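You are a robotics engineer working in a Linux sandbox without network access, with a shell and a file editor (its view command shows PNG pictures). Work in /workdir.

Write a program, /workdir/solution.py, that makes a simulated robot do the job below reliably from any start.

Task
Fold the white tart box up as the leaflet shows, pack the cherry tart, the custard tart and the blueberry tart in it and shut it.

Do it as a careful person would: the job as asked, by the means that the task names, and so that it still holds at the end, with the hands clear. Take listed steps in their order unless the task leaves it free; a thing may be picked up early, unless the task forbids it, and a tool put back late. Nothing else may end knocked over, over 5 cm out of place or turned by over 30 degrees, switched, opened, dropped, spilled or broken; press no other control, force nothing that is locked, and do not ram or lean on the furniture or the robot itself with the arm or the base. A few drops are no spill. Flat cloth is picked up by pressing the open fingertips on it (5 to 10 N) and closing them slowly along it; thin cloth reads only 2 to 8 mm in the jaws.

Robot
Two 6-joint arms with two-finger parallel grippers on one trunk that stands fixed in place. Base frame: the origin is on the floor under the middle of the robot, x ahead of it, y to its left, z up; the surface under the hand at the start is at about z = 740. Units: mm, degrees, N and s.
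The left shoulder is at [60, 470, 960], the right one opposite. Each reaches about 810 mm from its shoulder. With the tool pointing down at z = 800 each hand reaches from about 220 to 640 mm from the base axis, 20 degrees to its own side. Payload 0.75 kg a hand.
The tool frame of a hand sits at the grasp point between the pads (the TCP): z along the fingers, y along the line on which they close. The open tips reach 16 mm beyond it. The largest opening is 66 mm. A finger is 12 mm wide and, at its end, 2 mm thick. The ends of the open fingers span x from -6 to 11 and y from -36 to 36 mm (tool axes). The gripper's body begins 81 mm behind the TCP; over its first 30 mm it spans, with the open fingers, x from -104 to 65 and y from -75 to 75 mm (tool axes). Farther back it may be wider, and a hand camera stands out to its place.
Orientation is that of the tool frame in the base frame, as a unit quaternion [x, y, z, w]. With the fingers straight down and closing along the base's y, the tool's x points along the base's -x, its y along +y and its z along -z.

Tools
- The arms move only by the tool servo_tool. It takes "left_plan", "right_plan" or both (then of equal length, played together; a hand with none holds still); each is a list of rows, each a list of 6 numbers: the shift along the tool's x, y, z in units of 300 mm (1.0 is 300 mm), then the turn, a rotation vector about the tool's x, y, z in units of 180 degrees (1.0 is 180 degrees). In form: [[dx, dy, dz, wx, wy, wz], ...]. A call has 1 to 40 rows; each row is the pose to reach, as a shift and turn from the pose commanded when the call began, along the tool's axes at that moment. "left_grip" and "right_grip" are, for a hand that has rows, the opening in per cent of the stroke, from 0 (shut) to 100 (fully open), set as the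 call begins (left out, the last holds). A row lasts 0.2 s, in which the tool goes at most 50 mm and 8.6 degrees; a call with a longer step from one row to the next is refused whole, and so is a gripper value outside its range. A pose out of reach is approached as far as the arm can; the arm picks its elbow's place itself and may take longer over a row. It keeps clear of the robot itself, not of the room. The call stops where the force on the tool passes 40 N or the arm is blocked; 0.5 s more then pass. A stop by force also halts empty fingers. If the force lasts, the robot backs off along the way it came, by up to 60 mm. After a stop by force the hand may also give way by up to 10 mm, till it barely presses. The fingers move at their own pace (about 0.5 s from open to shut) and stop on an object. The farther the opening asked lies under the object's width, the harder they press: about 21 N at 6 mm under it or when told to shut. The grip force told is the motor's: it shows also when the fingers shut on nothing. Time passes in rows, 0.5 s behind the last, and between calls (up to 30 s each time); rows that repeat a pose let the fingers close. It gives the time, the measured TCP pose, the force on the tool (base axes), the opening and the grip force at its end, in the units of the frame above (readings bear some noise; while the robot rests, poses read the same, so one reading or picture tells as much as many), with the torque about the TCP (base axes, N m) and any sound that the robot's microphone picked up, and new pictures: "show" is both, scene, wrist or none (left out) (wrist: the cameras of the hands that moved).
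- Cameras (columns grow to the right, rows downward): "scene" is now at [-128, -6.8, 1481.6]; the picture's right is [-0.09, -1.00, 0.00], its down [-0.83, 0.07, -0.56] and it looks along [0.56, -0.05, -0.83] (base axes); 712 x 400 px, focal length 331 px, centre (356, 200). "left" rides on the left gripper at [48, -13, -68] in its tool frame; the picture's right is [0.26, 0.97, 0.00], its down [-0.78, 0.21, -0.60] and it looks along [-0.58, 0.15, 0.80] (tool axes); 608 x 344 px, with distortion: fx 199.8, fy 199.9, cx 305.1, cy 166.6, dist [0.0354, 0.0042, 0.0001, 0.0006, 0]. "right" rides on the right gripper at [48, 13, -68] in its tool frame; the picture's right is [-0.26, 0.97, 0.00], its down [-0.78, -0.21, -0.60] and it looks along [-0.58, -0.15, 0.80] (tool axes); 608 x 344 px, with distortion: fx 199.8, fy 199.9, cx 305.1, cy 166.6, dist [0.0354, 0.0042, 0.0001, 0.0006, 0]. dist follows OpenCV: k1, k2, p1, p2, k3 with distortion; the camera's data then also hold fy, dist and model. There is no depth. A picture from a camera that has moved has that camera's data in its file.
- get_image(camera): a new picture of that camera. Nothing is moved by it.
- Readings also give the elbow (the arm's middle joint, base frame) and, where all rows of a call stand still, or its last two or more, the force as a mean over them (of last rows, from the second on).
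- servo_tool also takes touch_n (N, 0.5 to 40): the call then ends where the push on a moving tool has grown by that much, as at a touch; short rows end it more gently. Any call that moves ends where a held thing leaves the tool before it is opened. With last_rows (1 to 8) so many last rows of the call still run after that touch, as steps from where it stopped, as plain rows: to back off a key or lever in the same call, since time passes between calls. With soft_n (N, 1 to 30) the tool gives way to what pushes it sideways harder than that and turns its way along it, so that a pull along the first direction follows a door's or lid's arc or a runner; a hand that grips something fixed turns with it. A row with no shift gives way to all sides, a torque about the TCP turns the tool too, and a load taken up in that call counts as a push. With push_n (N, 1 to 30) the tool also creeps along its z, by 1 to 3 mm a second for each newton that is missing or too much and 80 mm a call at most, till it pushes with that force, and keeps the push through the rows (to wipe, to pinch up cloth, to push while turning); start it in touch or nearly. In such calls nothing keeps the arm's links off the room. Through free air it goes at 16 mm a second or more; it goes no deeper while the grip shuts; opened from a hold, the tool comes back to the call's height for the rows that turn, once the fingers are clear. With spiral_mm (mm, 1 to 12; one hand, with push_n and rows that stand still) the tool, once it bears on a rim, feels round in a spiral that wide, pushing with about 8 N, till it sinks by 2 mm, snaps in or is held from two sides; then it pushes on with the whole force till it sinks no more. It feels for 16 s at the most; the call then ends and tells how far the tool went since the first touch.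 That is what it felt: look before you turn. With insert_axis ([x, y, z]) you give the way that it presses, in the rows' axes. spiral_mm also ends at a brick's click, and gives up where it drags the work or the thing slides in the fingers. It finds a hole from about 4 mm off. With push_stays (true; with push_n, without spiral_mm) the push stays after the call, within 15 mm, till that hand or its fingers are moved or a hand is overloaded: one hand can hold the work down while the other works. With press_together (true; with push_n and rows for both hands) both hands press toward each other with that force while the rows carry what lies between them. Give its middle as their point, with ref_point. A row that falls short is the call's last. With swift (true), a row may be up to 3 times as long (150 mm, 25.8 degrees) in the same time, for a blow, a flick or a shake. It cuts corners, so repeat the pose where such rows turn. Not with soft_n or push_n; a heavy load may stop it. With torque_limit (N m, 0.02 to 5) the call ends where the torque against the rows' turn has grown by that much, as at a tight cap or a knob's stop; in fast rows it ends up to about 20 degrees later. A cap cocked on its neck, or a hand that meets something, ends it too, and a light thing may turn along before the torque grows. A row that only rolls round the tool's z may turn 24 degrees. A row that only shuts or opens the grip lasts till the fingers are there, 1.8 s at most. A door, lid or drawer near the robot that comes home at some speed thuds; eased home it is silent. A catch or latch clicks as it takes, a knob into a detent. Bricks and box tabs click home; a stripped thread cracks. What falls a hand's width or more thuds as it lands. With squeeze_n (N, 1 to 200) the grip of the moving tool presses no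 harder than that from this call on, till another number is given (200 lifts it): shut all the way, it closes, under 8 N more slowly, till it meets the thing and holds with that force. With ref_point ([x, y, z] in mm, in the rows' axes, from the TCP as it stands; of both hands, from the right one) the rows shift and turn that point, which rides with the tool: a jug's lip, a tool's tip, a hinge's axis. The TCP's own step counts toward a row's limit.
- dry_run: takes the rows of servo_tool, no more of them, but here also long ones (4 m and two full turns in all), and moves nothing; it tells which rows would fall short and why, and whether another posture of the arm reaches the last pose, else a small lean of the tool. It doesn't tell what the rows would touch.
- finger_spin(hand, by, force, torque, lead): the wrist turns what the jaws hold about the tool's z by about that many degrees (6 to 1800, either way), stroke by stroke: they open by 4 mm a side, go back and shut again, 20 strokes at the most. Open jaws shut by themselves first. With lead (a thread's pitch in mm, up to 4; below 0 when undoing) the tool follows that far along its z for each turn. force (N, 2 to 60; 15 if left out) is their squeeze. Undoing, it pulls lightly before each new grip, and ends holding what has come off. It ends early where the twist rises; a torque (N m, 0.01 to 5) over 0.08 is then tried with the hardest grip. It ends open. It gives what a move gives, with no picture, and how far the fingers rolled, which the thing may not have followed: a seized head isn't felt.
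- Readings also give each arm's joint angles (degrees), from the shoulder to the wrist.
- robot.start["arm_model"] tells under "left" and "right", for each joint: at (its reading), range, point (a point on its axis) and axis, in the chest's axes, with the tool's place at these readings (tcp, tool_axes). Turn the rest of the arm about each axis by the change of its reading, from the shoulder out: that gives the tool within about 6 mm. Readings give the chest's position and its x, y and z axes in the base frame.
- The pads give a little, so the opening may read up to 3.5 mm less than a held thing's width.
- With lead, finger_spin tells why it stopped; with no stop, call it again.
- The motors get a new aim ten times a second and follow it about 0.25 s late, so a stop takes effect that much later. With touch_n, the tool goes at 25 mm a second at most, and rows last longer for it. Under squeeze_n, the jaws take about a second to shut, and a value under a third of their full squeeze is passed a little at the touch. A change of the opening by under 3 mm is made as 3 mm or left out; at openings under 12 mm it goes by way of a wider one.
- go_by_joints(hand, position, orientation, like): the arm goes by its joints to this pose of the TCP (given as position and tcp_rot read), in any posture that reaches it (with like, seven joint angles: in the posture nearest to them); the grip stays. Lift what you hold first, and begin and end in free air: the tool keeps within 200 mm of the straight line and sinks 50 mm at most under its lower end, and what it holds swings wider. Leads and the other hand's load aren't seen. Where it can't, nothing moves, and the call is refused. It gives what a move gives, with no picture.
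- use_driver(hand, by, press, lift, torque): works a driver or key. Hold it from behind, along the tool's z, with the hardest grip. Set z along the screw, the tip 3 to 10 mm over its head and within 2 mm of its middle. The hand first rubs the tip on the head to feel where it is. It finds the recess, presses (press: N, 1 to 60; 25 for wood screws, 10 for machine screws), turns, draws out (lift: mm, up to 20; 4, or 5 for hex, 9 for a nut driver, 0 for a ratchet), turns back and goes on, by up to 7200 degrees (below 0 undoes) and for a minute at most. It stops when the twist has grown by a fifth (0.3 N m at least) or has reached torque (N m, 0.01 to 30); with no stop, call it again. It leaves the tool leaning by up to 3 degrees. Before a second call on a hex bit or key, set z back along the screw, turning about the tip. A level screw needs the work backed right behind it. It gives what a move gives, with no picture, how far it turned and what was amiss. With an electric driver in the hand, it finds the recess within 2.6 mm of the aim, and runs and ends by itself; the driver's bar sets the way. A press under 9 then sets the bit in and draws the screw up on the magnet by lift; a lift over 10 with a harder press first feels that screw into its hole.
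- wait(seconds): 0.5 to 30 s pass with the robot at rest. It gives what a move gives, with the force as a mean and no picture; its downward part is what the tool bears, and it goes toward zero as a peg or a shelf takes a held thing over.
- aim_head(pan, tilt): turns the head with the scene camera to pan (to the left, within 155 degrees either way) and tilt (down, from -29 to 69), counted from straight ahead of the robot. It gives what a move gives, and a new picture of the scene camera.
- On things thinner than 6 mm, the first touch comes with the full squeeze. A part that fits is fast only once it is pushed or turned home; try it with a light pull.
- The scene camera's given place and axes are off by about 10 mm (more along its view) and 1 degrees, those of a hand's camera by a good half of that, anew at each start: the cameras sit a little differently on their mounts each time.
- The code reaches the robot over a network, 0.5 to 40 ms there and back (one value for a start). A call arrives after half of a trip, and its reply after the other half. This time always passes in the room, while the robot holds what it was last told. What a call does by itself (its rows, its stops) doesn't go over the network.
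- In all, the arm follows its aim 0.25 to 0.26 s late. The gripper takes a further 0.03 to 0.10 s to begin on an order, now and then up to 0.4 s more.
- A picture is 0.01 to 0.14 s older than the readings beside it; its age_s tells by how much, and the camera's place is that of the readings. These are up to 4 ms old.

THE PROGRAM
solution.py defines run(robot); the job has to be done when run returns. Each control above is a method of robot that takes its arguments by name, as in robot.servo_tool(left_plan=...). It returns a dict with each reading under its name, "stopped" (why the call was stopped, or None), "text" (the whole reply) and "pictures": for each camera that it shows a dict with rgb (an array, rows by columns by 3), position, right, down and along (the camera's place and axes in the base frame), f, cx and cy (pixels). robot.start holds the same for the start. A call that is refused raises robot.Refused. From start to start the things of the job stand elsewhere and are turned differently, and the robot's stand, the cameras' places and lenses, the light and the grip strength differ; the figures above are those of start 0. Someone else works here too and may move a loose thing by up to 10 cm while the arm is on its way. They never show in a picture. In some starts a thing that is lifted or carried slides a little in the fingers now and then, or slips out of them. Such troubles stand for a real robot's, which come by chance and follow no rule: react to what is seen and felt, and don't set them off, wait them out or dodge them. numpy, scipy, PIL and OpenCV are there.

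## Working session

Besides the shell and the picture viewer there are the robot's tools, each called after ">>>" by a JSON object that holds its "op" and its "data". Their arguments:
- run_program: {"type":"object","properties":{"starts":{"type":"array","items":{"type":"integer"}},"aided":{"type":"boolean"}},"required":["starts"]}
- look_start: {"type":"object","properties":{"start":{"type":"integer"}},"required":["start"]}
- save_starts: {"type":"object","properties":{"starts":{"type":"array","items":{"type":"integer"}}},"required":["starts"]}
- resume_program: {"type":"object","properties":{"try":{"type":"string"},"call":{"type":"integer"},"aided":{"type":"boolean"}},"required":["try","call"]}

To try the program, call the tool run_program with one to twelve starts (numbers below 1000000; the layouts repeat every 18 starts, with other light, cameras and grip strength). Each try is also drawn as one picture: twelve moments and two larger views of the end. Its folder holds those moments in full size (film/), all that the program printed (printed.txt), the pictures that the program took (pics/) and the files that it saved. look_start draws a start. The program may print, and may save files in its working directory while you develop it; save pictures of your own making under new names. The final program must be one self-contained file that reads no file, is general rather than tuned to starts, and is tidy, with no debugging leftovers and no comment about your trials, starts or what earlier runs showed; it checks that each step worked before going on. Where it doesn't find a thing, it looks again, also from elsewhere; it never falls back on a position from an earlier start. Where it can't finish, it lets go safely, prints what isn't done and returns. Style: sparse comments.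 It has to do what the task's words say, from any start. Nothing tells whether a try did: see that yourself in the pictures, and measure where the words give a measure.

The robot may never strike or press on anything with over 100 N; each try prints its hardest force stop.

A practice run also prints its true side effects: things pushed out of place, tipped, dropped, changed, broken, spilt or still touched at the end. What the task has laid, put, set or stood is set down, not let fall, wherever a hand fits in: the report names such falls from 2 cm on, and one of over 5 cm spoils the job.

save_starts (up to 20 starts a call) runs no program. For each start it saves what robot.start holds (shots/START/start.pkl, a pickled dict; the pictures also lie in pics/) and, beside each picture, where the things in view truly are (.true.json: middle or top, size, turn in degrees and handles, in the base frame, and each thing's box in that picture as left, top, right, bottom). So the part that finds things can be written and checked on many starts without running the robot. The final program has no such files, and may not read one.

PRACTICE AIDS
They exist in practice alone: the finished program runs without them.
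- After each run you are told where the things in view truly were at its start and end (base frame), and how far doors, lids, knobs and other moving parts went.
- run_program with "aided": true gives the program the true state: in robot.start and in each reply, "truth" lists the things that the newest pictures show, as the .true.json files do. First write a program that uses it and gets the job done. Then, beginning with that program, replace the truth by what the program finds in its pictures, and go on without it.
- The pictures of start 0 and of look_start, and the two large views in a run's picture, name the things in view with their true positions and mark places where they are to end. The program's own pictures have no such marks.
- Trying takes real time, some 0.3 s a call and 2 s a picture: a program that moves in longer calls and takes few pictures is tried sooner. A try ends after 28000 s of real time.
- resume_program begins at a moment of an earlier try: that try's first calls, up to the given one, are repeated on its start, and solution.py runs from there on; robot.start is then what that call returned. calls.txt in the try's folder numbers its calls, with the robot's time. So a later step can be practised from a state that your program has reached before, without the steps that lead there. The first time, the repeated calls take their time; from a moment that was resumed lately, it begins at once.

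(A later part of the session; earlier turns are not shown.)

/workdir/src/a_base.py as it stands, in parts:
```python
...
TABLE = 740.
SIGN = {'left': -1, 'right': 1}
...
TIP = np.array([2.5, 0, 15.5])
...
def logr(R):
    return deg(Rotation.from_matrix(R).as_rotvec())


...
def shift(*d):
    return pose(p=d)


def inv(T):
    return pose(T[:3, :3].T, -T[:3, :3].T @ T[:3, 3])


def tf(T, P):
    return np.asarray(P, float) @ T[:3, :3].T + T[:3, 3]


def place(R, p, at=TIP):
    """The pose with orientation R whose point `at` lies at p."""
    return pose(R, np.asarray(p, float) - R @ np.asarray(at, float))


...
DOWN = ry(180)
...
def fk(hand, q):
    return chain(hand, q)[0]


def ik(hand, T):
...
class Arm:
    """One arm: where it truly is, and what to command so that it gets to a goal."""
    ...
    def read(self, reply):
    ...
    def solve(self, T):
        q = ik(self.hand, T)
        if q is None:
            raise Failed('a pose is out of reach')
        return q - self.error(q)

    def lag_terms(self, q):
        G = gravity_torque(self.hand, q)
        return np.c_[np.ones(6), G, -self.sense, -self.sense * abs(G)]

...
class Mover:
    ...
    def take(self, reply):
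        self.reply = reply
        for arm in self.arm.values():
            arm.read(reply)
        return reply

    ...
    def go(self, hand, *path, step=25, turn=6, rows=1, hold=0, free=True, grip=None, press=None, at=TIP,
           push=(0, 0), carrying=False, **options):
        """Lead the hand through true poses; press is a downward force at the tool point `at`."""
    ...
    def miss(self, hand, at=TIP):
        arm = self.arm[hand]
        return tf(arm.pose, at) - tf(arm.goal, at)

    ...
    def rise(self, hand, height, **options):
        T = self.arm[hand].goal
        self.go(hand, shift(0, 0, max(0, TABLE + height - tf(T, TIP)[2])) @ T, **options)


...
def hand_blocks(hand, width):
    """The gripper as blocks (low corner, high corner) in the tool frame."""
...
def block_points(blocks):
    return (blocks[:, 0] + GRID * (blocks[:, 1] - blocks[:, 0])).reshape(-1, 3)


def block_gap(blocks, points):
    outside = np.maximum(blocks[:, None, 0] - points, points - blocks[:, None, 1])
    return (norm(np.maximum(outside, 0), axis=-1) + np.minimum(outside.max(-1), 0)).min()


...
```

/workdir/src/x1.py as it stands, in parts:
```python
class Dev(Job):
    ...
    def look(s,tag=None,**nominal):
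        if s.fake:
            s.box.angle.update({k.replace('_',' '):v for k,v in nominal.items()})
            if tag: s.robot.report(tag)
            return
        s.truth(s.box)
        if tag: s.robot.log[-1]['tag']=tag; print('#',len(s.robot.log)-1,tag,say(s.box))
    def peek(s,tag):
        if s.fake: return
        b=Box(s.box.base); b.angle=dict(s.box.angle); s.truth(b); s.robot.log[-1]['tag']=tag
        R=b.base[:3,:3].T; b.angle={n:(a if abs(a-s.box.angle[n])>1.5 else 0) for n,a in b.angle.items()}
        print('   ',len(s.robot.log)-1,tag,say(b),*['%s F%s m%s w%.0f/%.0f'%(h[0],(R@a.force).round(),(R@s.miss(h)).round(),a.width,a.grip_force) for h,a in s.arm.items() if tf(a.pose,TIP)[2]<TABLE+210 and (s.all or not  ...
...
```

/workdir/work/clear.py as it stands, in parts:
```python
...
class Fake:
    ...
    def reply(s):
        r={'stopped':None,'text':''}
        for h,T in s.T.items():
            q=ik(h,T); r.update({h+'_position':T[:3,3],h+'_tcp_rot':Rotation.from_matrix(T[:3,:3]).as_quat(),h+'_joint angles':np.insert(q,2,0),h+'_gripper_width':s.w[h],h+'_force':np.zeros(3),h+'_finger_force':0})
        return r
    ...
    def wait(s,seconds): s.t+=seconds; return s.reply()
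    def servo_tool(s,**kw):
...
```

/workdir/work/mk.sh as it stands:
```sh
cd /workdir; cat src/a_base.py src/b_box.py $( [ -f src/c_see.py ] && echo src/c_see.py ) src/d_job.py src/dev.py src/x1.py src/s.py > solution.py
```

View /workdir/work/a.png

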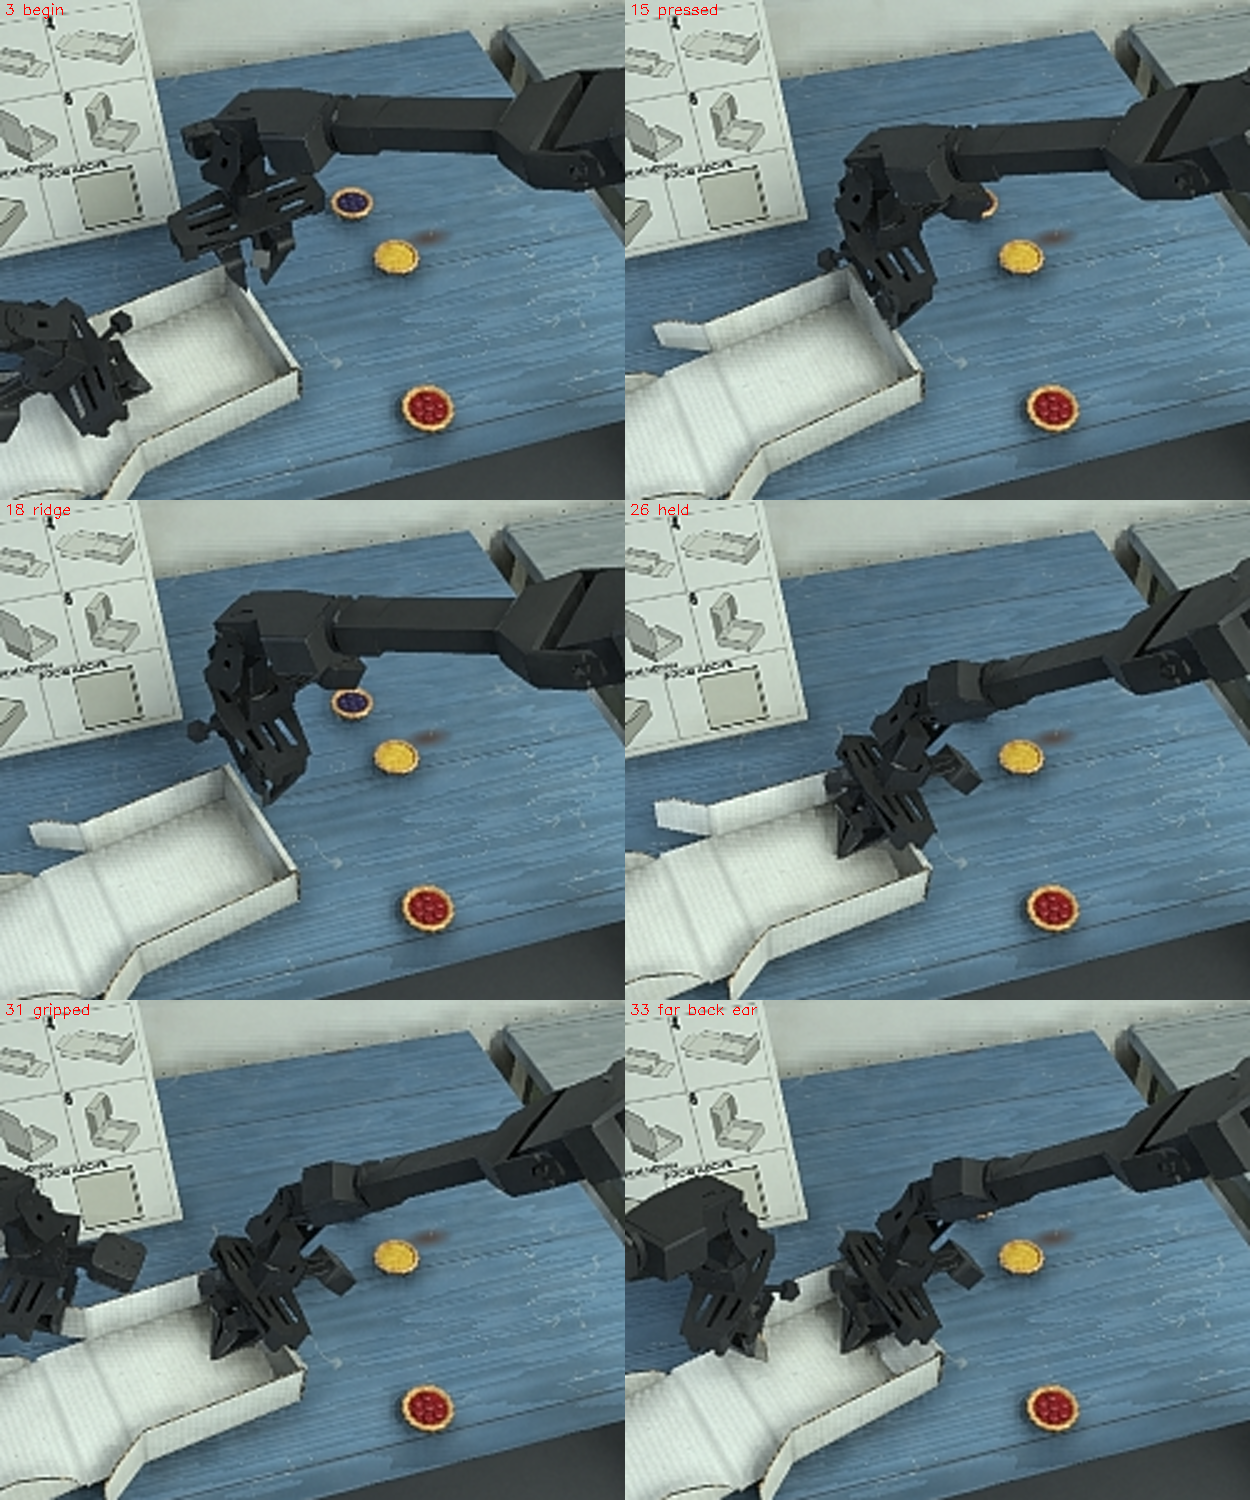

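```bash
cd /workdir && cat runs/047_start8/printed.txt | cut -c1-220; python3 - <<'E'
import pickle
L=pickle.load(open('runs/047_start8/log.pkl','rb'))
print(L[-1].keys())
for i,r in enumerate(L):
    if r.get('tag') in('shut','open','w10','w16'):
        for t in r['truth']:
            if any(k in t['name'] for k in('inner','wall top','front wall','front ear')): print(i,r['tag'],{k:v for k,v in t.items() if k not in('box','label')})
print(L[-4]['text'])
E
```

```text
# 3 begin (396.0 -24.4 -76.0) top=1 inn=18 ns=85 nfe=85 nbe=-34 fs=87 fw=95 ffe=86 fbe=-37
    11 raised (395.8 -23.9 -75.9) fro=62 top=7 inn=28 r F[ 4. -2.  1.] m[7. 4. 0.] w0/24
    20 20 (395.8 -23.6 -75.8) fro=91 top=65 inn=36 nfe=95 ffe=93 r F[ 2. -3.  6.] m[2. 7. 6.] w38/0
    22 w42 (395.8 -23.6 -75.8) fro=90 top=91 inn=38 ns=89 nfe=93 fs=89 ffe=93 r F[ 2. -2.  4.] m[-3.  2.  4.] w42/0
  NOTE 23 stopped in row 3 (right hand): the held thing left the tool
    26 w35 (395.8 -23.8 -75.8) fro=90 top=97 inn=47 ns=90 nfe=90 fs=90 ffe=90 r F[-0.  0.  5.] m[-3.  1.  5.] w34/2
    28 w30 (396.0 -23.6 -75.7) fro=90 top=97 inn=56 ns=90 nfe=90 fs=90 ffe=90 r F[ 1. -1.  4.] m[-2.  4.  9.] w28/3
    30 w30 (396.0 -23.6 -75.7) fro=90 top=97 inn=57 ns=90 nfe=90 fs=90 ffe=90 r F[-0. -1.  5.] m[-2.  4. 11.] w28/1
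    32 w23 (396.0 -23.4 -75.7) fro=89 top=96 inn=64 ns=90 nfe=90 fs=90 ffe=90 r F[-4.  5. -2.] m[-4.  4. 10.] w24/7
    34 w16 (396.0 -23.4 -75.7) fro=89 top=84 inn=82 ns=90 nfe=90 fs=90 ffe=90 r F[-3.  4. -3.] m[-5.  5. 10.] w19/16
    36 w10 (396.0 -23.4 -75.7) fro=90 top=70 inn=107 ns=90 nfe=90 fs=90 ffe=90 r F[-5.  6. -2.] m[-4.  5. 10.] w11/9
    38 shut (396.0 -23.4 -75.7) fro=90 top=70 inn=110 ns=90 nfe=90 fs=90 ffe=90 r F[ 1. -1. -6.] m[-3.  5.  9.] w8/32
    40 open (396.0 -23.4 -75.7) fro=90 top=70 inn=108 ns=90 nfe=90 fs=90 ffe=90 r F[-1.  0. -1.] m[-4.  8. 12.] w20/0
# 42 locked (396.0 -23.4 -75.7) fro=90 top=70 inn=108 ns=90 nfe=90 nbe=-34 fs=90 fw=95 ffe=90 fbe=-37
dict_keys(['stopped', 'text', 'taken', 'truth', 'pictures', 'call', 'cal', 'goal', 'tag'])
34 w16 {'name': 'white tart box inner wall', 'centre': [415.0, -97.0, 770.0], 'handles': [[414.0, -93.0, 753.0]], 'moves': 'turns', 'axis': [-0.97, -0.25, 0.0], 'pivot': [417.0, -104.0, 795.0], 'now': 81.7, 'shut_open': [90.0, 0.0]}
34 w16 {'name': 'white tart box front wall', 'centre': [418.0, -110.0, 768.0], 'moves': 'turns', 'axis': [-0.97, -0.25, 0.0], 'pivot': [418.0, -110.0, 742.0], 'now': 88.8, 'shut_open': [90.0, 0.0]}
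34 w16 {'name': 'white tart box wall top', 'centre': [417.0, -107.0, 795.0], 'moves': 'turns', 'axis': [-0.97, -0.25, 0.0], 'pivot': [418.0, -111.0, 794.0], 'now': 83.9, 'shut_open': [90.0, 0.0]}
34 w16 {'name': 'white tart box right front ear', 'centre': [470.0, -93.0, 768.0], 'handles': [[448.0, -99.0, 764.0]], 'moves': 'turns', 'axis': [0.0, 0.0, -1.0], 'pivot': [499.0, -86.0, 769.0], 'now': 89.5, 'shut_open': [90.0, 0.0]}
34 w16 {'name': 'white tart box left front ear', 'centre': [364.0, -120.0, 768.0], 'handles': [[386.0, -115.0, 757.0]], 'moves': 'turns', 'axis': [0.0, 0.0, 1.0], 'pivot': [336.0, -127.0, 769.0], 'now': 89.5, 'shut_open': [90.0, 0.0]}
36 w10 {'name': 'white tart box inner wall', 'centre': [416.0, -102.0, 771.0], 'handles': [[416.0, -101.0, 753.0]], 'moves': 'turns', 'axis': [-0.97, -0.25, 0.0], 'pivot': [416.0, -104.0, 797.0], 'now': 106.7, 'shut_open': [90.0, 0.0]}
36 w10 {'name': 'white tart box front wall', 'centre': [418.0, -110.0, 768.0], 'moves': 'turns', 'axis': [-0.97, -0.25, 0.0], 'pivot': [418.0, -110.0, 741.0], 'now': 89.7, 'shut_open': [90.0, 0.0]}
36 w10 {'name': 'white tart box wall top', 'centre': [417.0, -107.0, 796.0], 'moves': 'turns', 'axis': [-0.97, -0.25, 0.0], 'pivot': [418.0, -110.0, 795.0], 'now': 69.7, 'shut_open': [90.0, 0.0]}
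36 w10 {'name': 'white tart box right front ear', 'centre': [470.0, -93.0, 768.0], 'handles': [[448.0, -99.0, 764.0]], 'moves': 'turns', 'axis': [0.0, 0.0, -1.0], 'pivot': [499.0, -86.0, 769.0], 'now': 89.6, 'shut_open': [90.0, 0.0]}
36 w10 {'name': 'white tart box left front ear', 'centre': [364.0, -120.0, 768.0], 'handles': [[386.0, -115.0, 757.0]], 'moves': 'turns', 'axis': [0.0, 0.0, 1.0], 'pivot': [336.0, -127.0, 769.0], 'now': 89.6, 'shut_open': [90.0, 0.0]}
38 shut {'name': 'white tart box inner wall', 'centre': [416.0, -103.0, 772.0], 'handles': [[416.0, -103.0, 754.0]], 'moves': 'turns', 'axis': [-0.97, -0.25, 0.0], 'pivot': [416.0, -103.0, 798.0], 'now': 109.9, 'shut_open': [90.0, 0.0]}
38 shut {'name': 'white tart box front wall', 'centre': [418.0, -110.0, 769.0], 'moves': 'turns', 'axis': [-0.97, -0.25, 0.0], 'pivot': [418.0, -110.0, 743.0], 'now': 90.0, 'shut_open': [90.0, 0.0]}
38 shut {'name': 'white tart box wall top', 'centre': [417.0, -106.0, 797.0], 'moves': 'turns', 'axis': [-0.97, -0.25, 0.0], 'pivot': [418.0, -109.0, 796.0], 'now': 70.2, 'shut_open': [90.0, 0.0]}
38 shut {'name': 'white tart box right front ear', 'centre': [470.0, -93.0, 769.0], 'handles': [[448.0, -99.0, 765.0]], 'moves': 'turns', 'axis': [0.0, -0.01, -1.0], 'pivot': [498.0, -86.0, 770.0], 'now': 89.6, 'shut_open': [90.0, 0.0]}
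38 shut {'name': 'white tart box left front ear', 'centre': [364.0, -120.0, 769.0], 'handles': [[386.0, -114.0, 759.0]], 'moves': 'turns', 'axis': [0.0, 0.01, 1.0], 'pivot': [336.0, -127.0, 770.0], 'now': 89.6, 'shut_open': [90.0, 0.0]}
40 open {'name': 'white tart box inner wall', 'centre': [416.0, -103.0, 771.0], 'handles': [[416.0, -102.0, 753.0]], 'moves': 'turns', 'axis': [-0.97, -0.25, 0.0], 'pivot': [416.0, -104.0, 797.0], 'now': 108.4, 'shut_open': [90.0, 0.0]}
40 open {'name': 'white tart box front wall', 'centre': [418.0, -110.0, 768.0], 'moves': 'turns', 'axis': [-0.97, -0.25, 0.0], 'pivot': [418.0, -110.0, 741.0], 'now': 89.8, 'shut_open': [90.0, 0.0]}
40 open {'name': 'white tart box wall top', 'centre': [417.0, -107.0, 796.0], 'moves': 'turns', 'axis': [-0.97, -0.25, 0.0], 'pivot': [418.0, -110.0, 795.0], 'now': 69.7, 'shut_open': [90.0, 0.0]}
40 open {'name': 'white tart box right front ear', 'centre': [470.0, -93.0, 768.0], 'handles': [[448.0, -99.0, 764.0]], 'moves': 'turns', 'axis': [0.0, 0.0, -1.0], 'pivot': [498.0, -86.0, 769.0], 'now': 89.6, 'shut_open': [90.0, 0.0]}
40 open {'name': 'white tart box left front ear', 'centre': [364.0, -120.0, 768.0], 'handles': [[386.0, -115.0, 757.0]], 'moves': 'turns', 'axis': [0.0, 0.0, 1.0], 'pivot': [336.0, -127.0, 769.0], 'now': 89.6, 'shut_open': [90.0, 0.0]}
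clock: 647.0
left_position: [387.9, 38.6, 760.5]
left_tcp_rot: [0.779, -0.567, 0.208, 0.17]
left_force: [-0.6, 0.3, 18.6]
left_wrist_torque: [-0.14, -0.07, -0.02]
left_gripper_width: 0.0
left_finger_force: 24.9
left_joint angles: [47.7, 40.8, 0.0, 95.6, 42.7, 20.7, 118.2]
left_elbow: [222.2, 292.0, 1148.0]
right_position: [423.8, -95.8, 776.1]
right_tcp_rot: [-0.134, 0.99, 0.004, 0.035]
right_force: [-0.1, 0.5, -0.6]
right_wrist_torque: [-0.02, 0.04, 0.04]
right_gripper_width: 20.1
right_finger_force: 0.0
right_joint angles: [46.6, 44.8, 0.0, 76.4, -2.6, 55.5, 32.5]
right_elbow: [234.1, -285.9, 1131.0]
right joints allow a turn about the tool's z of: [140.0, -200.0]
chest position: [-0.2, 0.0, 959.9]
chest axes: [[1.0, 0.0, 0.0002], [0.0, 1.0, 0.0], [-0.0002, 0.0, 1.0]]
head pan, tilt: [-15.0, 47.4]
```

```bash
cd /workdir && sed -n '466,476p' runs/047_start8/calls.txt | cut -c1-150; cat > src/s.py <<'E'
def script(s):
    s.all=True; h='right'; a=s.arm[h]; T=a.goal
    s.peek('start')
    for f in (8,14,20,26):
        s.go(h,shift(0,0,-3)@T,press=f,rows=4,hold=2); s.peek('f%d'%f); print(s.reply.keys() if f==8 else '', tf(a.pose,TIP)[2]-TABLE)
    s.go(h,a.pose,press=0,grip=22,rows=3,hold=2); s.peek('open')
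    s.rise(h,90); s.look('up')
E
bash work/mk.sh
```

```text
466 642.4 s get_image
467 644.0 s servo_tool
468 644.0 s get_image
469 645.8 s servo_tool
470 645.8 s get_image
471 647.0 s servo_tool
472 647.0 s get_image
473 648.3 s servo_tool
474 648.3 s get_image
```

>>> {"op": "resume_program", "data": {"try": "047_start8", "call": 470, "aided": true}}

```text
start 8: the program ran to its end; ended at 655 s after 13 calls; force stops 1, the hardest at 40 N; side effects: tart box is still touched; picture: runs/049_start8/film.png
truly, at the start (base frame, mm): white tart box middle [397.0, 5.0, 741.0], turned -4.0 degrees; cherry tart middle [278.0, -252.0, 751.0], turned 103.0 degrees; white tart box inside top [397.0, 6.0, 743.0], turned -4.0 degrees; custard tart middle [487.0, -296.0, 751.0], turned 114.0 degrees; blueberry tart middle [589.0, -265.0, 751.0], turned 117.0 degrees; white tart box left side middle [286.0, 12.0, 741.0], turned to -0.0 degrees (shut 90.0, open 0.0); white tart box left back ear middle [294.0, 127.0, 741.0], turned to 0.0 degrees (shut 90.0, open 0.0); white tart box left front ear middle [279.0, -103.0, 741.0], turned to -0.0 degrees (shut 90.0, open 0.0); white tart box back wall middle [404.0, 120.0, 741.0], turned to -0.0 degrees (shut 90.0, open 0.0); white tart box inner wall middle [385.0, -170.0, 741.0], turned to -0.0 degrees (shut 90.0, open 0.0); white tart box front wall middle [389.0, -111.0, 741.0], turned to -0.0 degrees (shut 90.0, open 0.0); white tart box wall top middle [387.0, -141.0, 741.0], turned to -0.0 degrees (shut 90.0, open 0.0); white tart box left lid wing middle [312.0, 240.0, 741.0], turned to 0.0 degrees (shut 90.0, open 0.0); white tart box right side middle [507.0, -3.0, 741.0], turned to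 -0.0 degrees (shut 90.0, open 0.0); white tart box lid middle [411.0, 230.0, 741.0], turned to 0.0 degrees (shut 90.0, open 0.0); white tart box right back ear middle [514.0, 112.0, 741.0], turned to 0.0 degrees (shut 90.0, open 0.0)
truly, at the end (base frame, mm): white tart box middle [396.0, -24.0, 741.0], turned 14.0 degrees; cherry tart middle [278.0, -252.0, 751.0], turned 103.0 degrees; white tart box inside top [396.0, -22.0, 743.0], turned 14.0 degrees; custard tart middle [485.0, -289.0, 751.0], turned 114.0 degrees; blueberry tart middle [589.0, -265.0, 751.0], turned 117.0 degrees; white tart box front wall middle [418.0, -110.0, 768.0], turned to 89.5 degrees (shut 90.0, open 0.0); white tart box inner wall middle [416.0, -103.0, 769.0], turned to 98.0 degrees (shut 90.0, open 0.0); white tart box wall top middle [417.0, -107.0, 795.0], turned to 81.1 degrees (shut 90.0, open 0.0); white tart box back wall middle [368.0, 89.0, 741.0], turned to 0.0 degrees (shut 90.0, open 0.0); white tart box left side middle [314.0, -44.0, 768.0], turned to 90.0 degrees (shut 90.0, open 0.0); white tart box right side middle [477.0, -3.0, 768.0], turned to 90.0 degrees (shut 90.0, open 0.0); white tart box left back ear middle [272.0, 59.0, 768.0], turned to -34.3 degrees (shut 90.0, open 0.0); white tart box right back ear middle [468.0, 107.0, 768.0], turned to -37.2 degrees (shut 90.0, open 0.0); white tart box lid middle [341.0, 196.0, 741.0], turned to -0.0 degrees (shut 90.0, open 0.0); white tart box right lid wing middle [415.0, 218.0, 762.0], turned to 94.6 degrees (shut 90.0, open 0.0); white tart box left lid wing middle [264.0, 180.0, 762.0], turned to 93.3 degrees (shut 90.0, open 0.0)
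truly, parts that move: white tart box left side turns from 90 (shut) to 0 (open) degrees: -0 at the start, -0 to 90 on the way, 90 at the end; white tart box left back ear turns from 90 (shut) to 0 (open) degrees: 0 at the start, -34.3 to 0 on the way, -34.3 at the end; white tart box left front ear turns from 90 (shut) to 0 (open) degrees: -0 at the start, -0 to 94.6 on the way, 89.6 at the end; white tart box back wall turns from 90 (shut) to 0 (open) degrees: -0 at the start, -0 to 0.4 on the way, 0 at the end; white tart box inner wall turns from 90 (shut) to 0 (open) degrees: -0 at the start, -0 to 109.9 on the way, 98 at the end; white tart box front wall turns from 90 (shut) to 0 (open) degrees: -0 at the start, -0 to 90.6 on the way, 89.5 at the end; white tart box wall top turns from 90 (shut) to 0 (open) degrees: -0 at the start, -0 to 97.2 on the way, 81.1 at the end; white tart box left lid wing turns from 90 (shut) to 0 (open) degrees: 0 at the start, 0 to 93.3 on the way, 93.3 at the end
# 3 begin (395.8 -23.4 -75.8) fro=90 top=71 inn=110 ns=90 nfe=90 nbe=-34 fs=90 ffe=90 fbe=-37
    4 start (395.8 -23.4 -75.8)  l F[1. 1. 7.] m[ 0. -0. -0.] w0/25 r F[-1.  1.  5.] m[0. 0. 0.] w8/32
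    6 f8 (395.8 -23.4 -75.8)  l F[1. 1. 5.] m[ 0. -0. -0.] w0/24 r F[ 3. -5. 22.] m[-0.  0.  3.] w8/32
dict_keys(['stopped', 'text', 'clock', 'left_position', 'left_tcp_rot', 'left_force', 'left_mean force', 'left_wrist_torque', 'left_gripper_width', 'left_finger_force', 'left_joint angles', 'left_elbow', 'right_position', 'right_tcp_rot', 'right_force', 'right_mean force', 'right_wrist_torque', 'right_gripper_width', 'right_finger_force', 'right_joint angles', 'right_elbow', "right joints allow a turn about the tool's z of", 'chest position', 'chest axes', 'head pan, tilt', 'truth', 'pictures']) 13.403331472057289
    8 f14 (396.0 -23.4 -75.7) top=73 inn=107 l F[-0. -0.  7.] m[ 0. -0. -0.] w0/24 r F[ 1. -1. 24.] m[-0.  0.  3.] w8/32
 13.208470664584183
    10 f20 (396.0 -23.4 -75.7) top=79 inn=101 l F[1. 0. 6.] m[ 0.  0. -0.] w0/24 r F[-1.  1. 33.] m[-0.  0.  2.] w8/32
 12.487864876927006
  NOTE 11 heard: click, click
    12 f26 (395.8 -23.4 -75.8) top=81 inn=99 l F[-0. -0.  7.] m[ 0.  0. -0.] w0/24 r F[-0.  2. 34.] m[-0.  0.  2.] w8/32
 12.19305522063712
  NOTE 13 stopped in row 2 (right hand): the force on the tool passed its limit at 40 N 
FAILED the right hand was stopped (stopped in row 2 (right hand): the force on the tool passed its limit at 40 N (the readings are from after the stop); the commanded pose is now the measured one)
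```

```bash
cd /workdir && cat work/tr.py; python3 - <<'E'
import pickle,numpy as np
exec(open('src/a_base.py').read())
np.set_printoptions(precision=1,suppress=True,linewidth=200)
L=pickle.load(open('runs/048_start8/log.pkl','rb'))
for i in range(26,37):
    r=L[i]
    if 'left_position' in r: print(i,r['call'],r['clock'],r['left_position'],r['left_joint angles'],r['left_force'],r['left_wrist_torque'],'R',r['right_position'],r['right_force'], 'goal q',ik('left',r['goal']['left']))
L=pickle.load(open('runs/049_start8/log.pkl','rb')); print({k:v for k,v in L[11].items() if k not in('truth','pictures','text','cal','goal') and 'left' not in k and 'right' not in k})
E
```

```text
# trace: python3 work/tr.py run hand i0 i1 [x y yaw] [crease]
import sys,glob,pickle
exec(open('src/a_base.py').read()); exec(open('src/b_box.py').read()); exec(open('src/dev.py').read())
d=sorted(glob.glob('runs/*'))[-1] if sys.argv[1]=='-' else glob.glob('runs/%s*'%sys.argv[1])[0]
L=pickle.load(open(d+'/log.pkl','rb')); h=sys.argv[2]; i0,i1=int(sys.argv[3]),int(sys.argv[4]); cr=sys.argv[5].replace('_',' ') if len(sys.argv)>5 else None
box=Box(np.eye(4)); a=Arm(h)
for i,r in enumerate(L[:i1+1]):
    if r.get('truth') and r.get('call','get_image')=='get_image': true_box(r['truth'],box)
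    if i<i0 or h+'_position' not in r or r['call']=='get_image': continue
    a.cal=r['cal'][h]; a.read(r); E=box.base if cr is None else box.crease(cr)@shift(0,0,-1.5); T=inv(E)@a.pose; w=a.width
    print(i,r['call'][:5],tf(T,TIP+[0,w/2,0]),tf(T,TIP-[0,w/2,0]),'z',T[:3,2]*100,'F',(E[:3,:3].T@a.force).round(),'w',w,r[h+'_finger_force'],'q',a.q.round())
27 servo_tool 676.4 [328.5, 395.5, 944.7] [13.4, -10.8, 0.0, 124.7, 3.3, 65.6, 14.9] [0.5, -0.3, 2.2] [0.02, 0.09, -0.05] R [397.7, -57.9, 762.8] [-2.5, 2.3, 22.0] goal q [ 14.4 -10.  123.7  -0.   66.3  14.4]
28 servo_tool 682.1 [462.1, 106.1, 844.7] [40.9, 45.0, 0.0, 61.6, 3.4, 73.2, -71.1] [-3.7, 2.4, -0.7] [-0.09, -0.04, 0.04] R [397.3, -57.7, 762.4] [-0.8, 2.7, 21.9] goal q [ 41.6  45.5  60.5   0.   74.  -71.6]
29 servo_tool 683.5 [464.7, 106.7, 789.7] [40.9, 49.7, 0.0, 63.8, 3.1, 66.2, -71.4] [0.9, -0.8, 1.0] [0.03, 0.03, 0.0] R [397.3, -57.6, 762.3] [-0.2, 2.5, 20.4] goal q [ 41.6  50.2  63.1   0.   66.7 -71.6]
30 servo_tool 686.2 [465.2, 107.8, 786.3] [40.7, 50.0, 0.0, 64.0, 3.3, 65.8, -70.7] [-0.3, -0.5, 0.1] [0.09, 0.06, 0.07] R [397.0, -57.3, 762.0] [-1.3, 3.7, 21.2] goal q [ 41.6  50.2  63.1   0.   66.7 -71.6]
32 servo_tool 694.4 [424.1, 42.8, 779.6] [47.8, 58.5, 0.0, 48.6, 5.1, 76.6, 112.5] [-13.6, 6.9, -4.2] [1.07, -0.87, -1.25] R [405.0, -64.3, 761.0] [0.3, 0.2, 19.9] goal q [ 46.2  58.3  46.9   2.7  76.3 119.5]
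34 wait 699.0 [423.8, 41.2, 779.9] [47.9, 58.6, 0.0, 48.2, 5.3, 76.7, 113.6] [-9.7, 4.3, -5.0] [1.09, -0.66, -1.04] R [406.2, -65.1, 760.8] [1.9, -0.1, 19.1] goal q [ 46.2  58.3  46.9   2.7  76.3 119.5]
35 servo_tool 702.3 [410.7, 65.2, 782.5] [46.7, 50.4, 0.0, 64.1, 6.9, 67.7, 56.8] [4.0, -7.7, -6.7] [0.1, 0.19, -0.14] R [406.0, -64.6, 760.5] [1.8, 1.1, 19.4] goal q [46.2 50.2 62.9  2.8 68.5 57. ]
36 servo_tool 703.5 [418.8, 70.1, 790.7] [45.8, 49.5, 0.0, 64.1, 6.6, 67.9, 57.2] [-3.3, 2.2, 0.8] [-0.03, -0.1, 0.04] R [401.3, -62.9, 755.4] [-0.7, -0.1, 3.0] goal q [46.2 50.2 62.9  2.8 68.5 57. ]
{'stopped': None, 'clock': 654.5, 'chest position': [-0.4, 0.1, 959.9], 'chest axes': [[1.0, 0.0, 0.0005], [0.0, 1.0, -0.0002], [-0.0005, 0.0002, 1.0]], 'head pan, tilt': [-15.0, 47.4], 'heard': 'click, click', 'call': 'servo_tool'}
```

View /workdir/runs/048_start8/film.png

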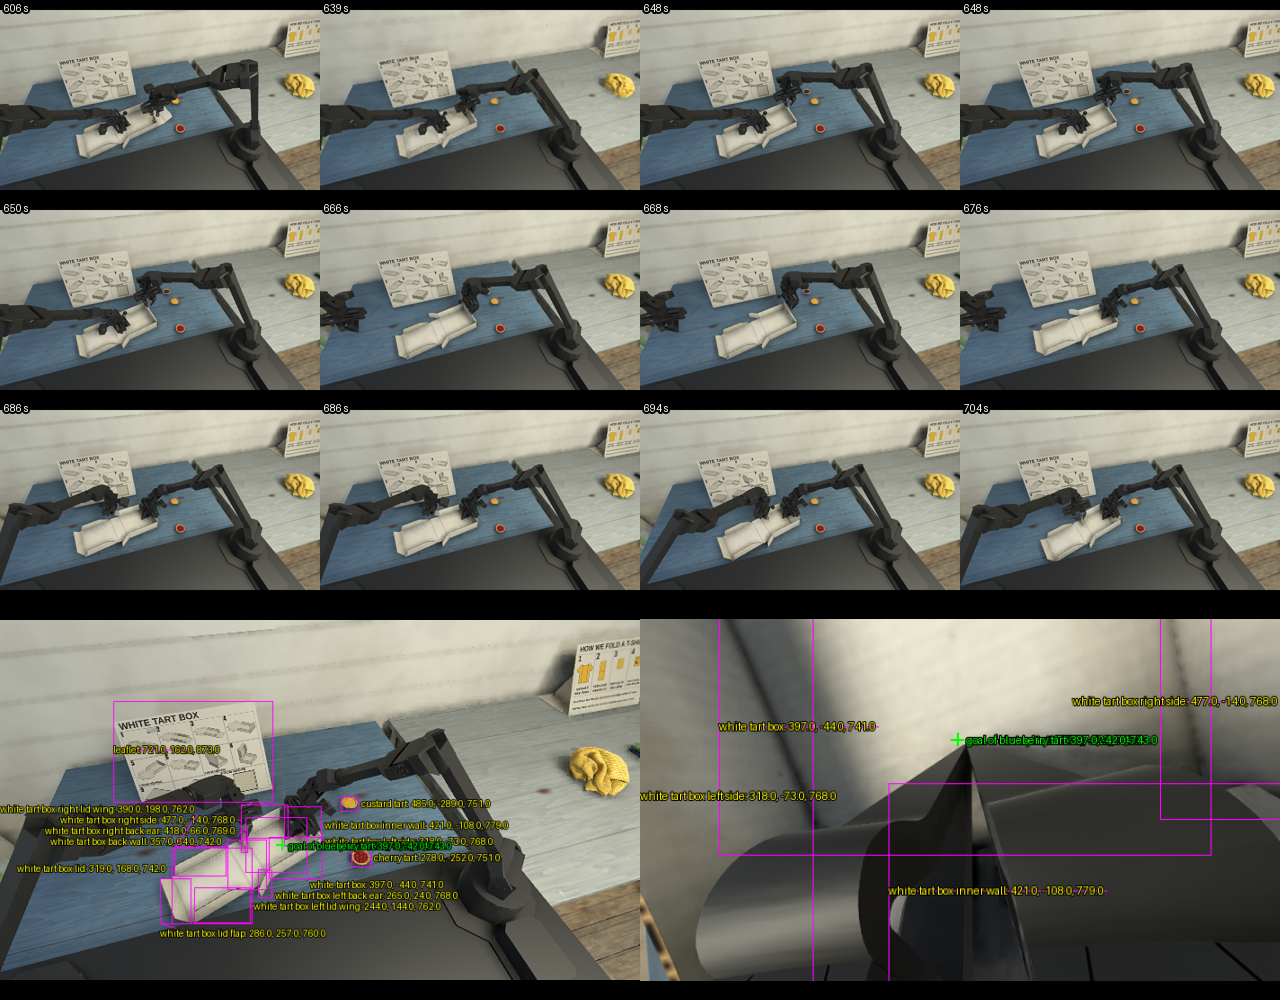

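```bash
cd /workdir && cat work/clear.py; python3 - <<'E'
import pickle,numpy as np
exec(open('src/a_base.py').read())
np.set_printoptions(precision=1,suppress=True,linewidth=200)
L=pickle.load(open('runs/048_start8/log.pkl','rb'))
r=L[32]; A={h:Arm(h) for h in SIGN}
for h,a in A.items(): a.cal=r['cal'][h]; a.read(r)
TL,TR=A['left'].pose,A['right'].pose
for i,b in enumerate(hand_blocks('left',3)[:4]):
    print(i,[round(block_gap(b[None],tf(inv(TL)@TR,block_points(c[None])))) for c in hand_blocks('right',0)[:4]],[round(block_gap(c[None],tf(inv(TR)@TL,block_points(b[None])))) for c in hand_blocks('right',0)[:4]], tf(TL,b.mean(0)))
print(TL,TR)
im=L[33]['pictures']['scene']; c=im
img=cv2.resize(c['rgb'][:,:,::-1],None,fx=6,fy=6,interpolation=cv2.INTER_CUBIC)
img=np.clip((img/255.)**.55*255,0,255).astype(np.uint8)
def pr(P):
    d=P-c['position']; return (np.c_[d@c['right'],d@c['down']]/(d@c['along'])[:,None]*c['f']+[c['cx'],c['cy']])*6
cv2.imwrite('work/a.png',img[140*6:270*6,210*6:420*6])
E
```

```text
# offline clearance checks with a perfect fake robot
from scipy.spatial import ConvexHull
def boxv(x,y,z): return np.array([[a,b,c] for a in x for b in y for c in z],float)
def parts(h,w):
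    out={}
    for s in (1,-1):
        v=np.vstack([boxv((-2,7),(w/2,w/2+2),[15.5]),boxv((-30,27),(w/2,w/2+26),[-52]),boxv((-30,17),(w/2,w/2+26),[-78])]); out['finger%+d'%s]=v*[1,s,1]
    out['rail']=boxv((-37,17),(-75,75),(-78,-108)); out['body']=boxv((-40,30),(-35,35),(-108,-215))
    y=13*SIGN[h]; out['cam']=boxv((17,65),(y-22,y+22),(-66,-110)); out['lump']=boxv((-118,-37),(-25,25),(-95,-145))
    return out
def edgepts(v,n=6):
    H=ConvexHull(v); E={tuple(sorted((s[i],s[j]))) for s in H.simplices for i in range(3) for j in range(i)}
    return np.vstack([v[a]+(v[b]-v[a])*t for a,b in E for t in np.linspace(0,1,n)])
_c={}
def shape(h,w):
    k=(h,round(w))
    if k not in _c: _c[k]={n:(np.unique(ConvexHull(v).equations.round(6),axis=0),edgepts(v)) for n,v in parts(h,w).items()}
    return _c[k]
def dist(eq,P): return (P@eq[:,:3].T+eq[:,3]).max(1).min()
PP={n:np.vstack([np.c_[a+(b-a)*np.linspace(0,1,int(norm(b-a)/4)+2)[:,None],np.full(int(norm(b-a)/4)+2,1.5)] for a,b in zip(p[2],np.roll(p[2],-1,0))]) for n,p in PANELS.items()}
def armpts(h,T):
    q=ik(h,T); _,P,_=chain(h,q); return P[2]+(P[3]-P[2])*np.linspace(0,1,10)[:,None]
class Fake:
    class Refused(Exception): pass
    def __init__(s):
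        s.T={'left':pose(DOWN,[348,231,1072]),'right':pose(DOWN,[345,-172,995])}; s.w={h:66. for h in SIGN}; s.start=s.reply(); s.job=None; s.worst={}; s.t=0
    def reply(s):
        r={'stopped':None,'text':''}
        for h,T in s.T.items():
            q=ik(h,T); r.update({h+'_position':T[:3,3],h+'_tcp_rot':Rotation.from_matrix(T[:3,:3]).as_quat(),h+'_joint angles':np.insert(q,2,0),h+'_gripper_width':s.w[h],h+'_force':np.zeros(3),h+'_finger_force':0})
        return r
    def note(s,k,v,what):
        if v<s.worst.get(k,(1e9,))[0]: s.worst[k]=(v,what)
    def check(s,h):
        T=s.T[h]; o=OTHER[h]; q=ik(h,T); m=np.minimum(q-Q_MIN,Q_MAX-q); s.note('joint',m.min(),'%s J%d'%(h[0],m.argmin()+1)); s.note('J5',q[4],h[0])
        if abs(q-s.q).max()>25: s.note('jump',-abs(q-s.q).max(),h[0])
        s.q=q; A=shape(h,s.w[h]); Bs=shape(o,s.w[o]); D=inv(T)@s.T[o]; fo=tf(inv(T),armpts(o,s.T[o])); fh=armpts(h,T)
        Po=np.vstack([p for _,p in Bs.values()])
        for n,(eq,p) in A.items():
            s.note('hands',dist(eq,tf(D,Po)),n); s.note('hands',dist(eq,fo)-32,n+'/arm'); W=tf(T,p)
            s.note('deck',np.maximum(W[:,0]-185,W[:,2]-833).min(),h[0]+' '+n)
            if 'finger' not in n: s.note('table',W[:,2].min()-TABLE,h[0]+' '+n)
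        for n,(eq,p) in Bs.items(): s.note('hands',dist(eq,tf(inv(s.T[o]),fh))-32,'arm/'+n)
        if s.job:
            for pn,F in s.job.box.frames().items():
                if pn in s.job.touching or tf(F,PP[pn])[:,2].max()<TABLE+5: continue
                P=tf(inv(T)@F,PP[pn])
                for n,(eq,p) in A.items(): s.note('box',dist(eq,P)-1.5,'%s %s/%s'%(h[0],n,pn))
    def report(s,tag):
        print('%-22s t=%3d'%(tag,s.t),' | '.join('%s %.0f %s'%(k,v,w) for k,(v,w) in s.worst.items() if v<{'joint':12,'J5':20,'hands':40,'deck':25,'table':25,'box':12,'jump':0}[k])); s.worst={}
    def go_by_joints(s,hand,position,orientation,like): s.T[hand]=pose(Rotation.from_quat(orientation).as_matrix(),position); return s.reply()
    def wait(s,seconds): s.t+=seconds; return s.reply()
    def servo_tool(s,**kw):
        for h in SIGN:
            if h+'_plan' in kw:
                if h+'_grip' in kw: s.w[h]=kw[h+"_grip"]*.66+(16 if kw.get("squeeze_n")==11 else 0) if kw[h+'_grip']>0 or 'squeeze_n' not in kw or kw['squeeze_n']>100 else min(s.w[h],6)
                T0=s.T[h]; s.q=ik(h,T0); s.t+=.5+.2*len(kw[h+'_plan'])
                for row in kw[h+'_plan']:
                    s.T[h]=T0@pose(rotv(np.array(row[3:])*180),np.array(row[:3])*300); s.check(h)
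        return s.reply()
0 [66, 90, 52, 138] [66, 91, 63, 138] [436.5  50.3 869.1]
1 [88, 86, 48, 147] [87, 86, 47, 147] [438.9  43.4 937.4]
2 [63, 55, 5, 109] [53, 56, 8, 109] [425.2  -1.  863.1]
3 [139, 151, 107, 206] [139, 152, 107, 206] [468.2 109.9 896.1]
[[ -0.4  -0.9  -0.1 425.9]
 [ -0.9   0.4   0.   44.5]
 [ -0.    0.1  -1.  776.3]
 [  0.    0.    0.    1. ]] [[ -0.2   1.   -0.1 410.5]
 [  0.8   0.3   0.5 -66.2]
 [  0.5   0.   -0.9 762.1]
 [  0.    0.    0.    1. ]]
```

View /workdir/work/a.png

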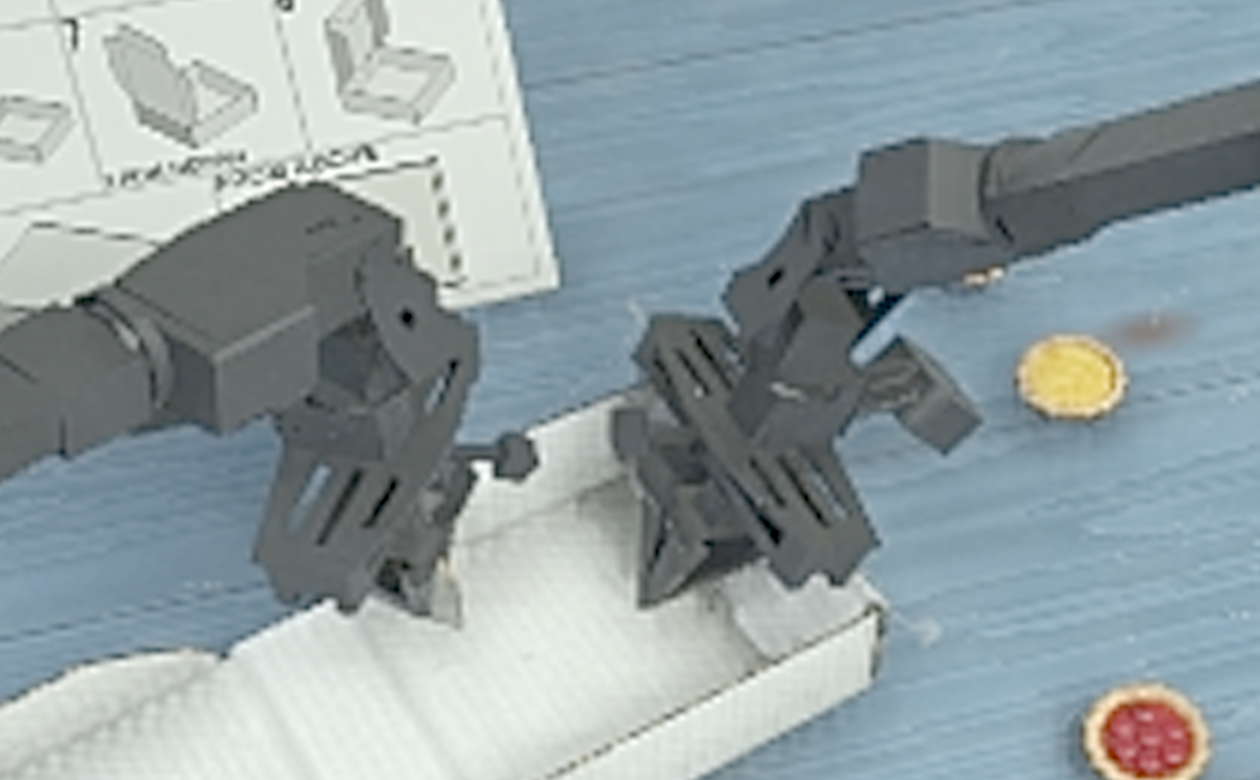

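```bash
cd /workdir && cat > src/s.py <<'E'
def script(s):
    s.all=True; h='right'; a=s.arm[h]
    s.go(h,a.goal,grip=24,rows=2,hold=2,free=False); s.rise(h,90); s.look('up')
    h='left'; a=s.arm[h]; s.rise(h,100)
    def rep(t): print('%-8s'%t,s.miss(h),'q-cmd',(a.q-ik(h,a.command)).round(2).tolist(),a.force)
    def raw(T,n=2,**k):
        D=inv(a.command)@T; s.take(s.robot.servo_tool(left_plan=[(D[:3,3]/300).tolist()+(logr(D[:3,:3])/180).tolist()]*n,**k)); a.command=T
    for mode in (0,1):
        for p in ([462,106,880],[462,106,830],[400,160,830],[400,160,880]):
            s.go(h,place(DOWN,p)); rep('go')
            if mode:
                q=a.solve(a.goal); raw(fk(h,q-(a.lag_terms(q)*a.lag)[:,:2].sum(1))); rep('neutral')
            s.take(s.robot.wait(seconds=1)); rep('1s'); s.take(s.robot.wait(seconds=5)); rep('6s')
    print(a.lag.round(2).tolist())
E
bash work/mk.sh
```

```text
(no output)
```

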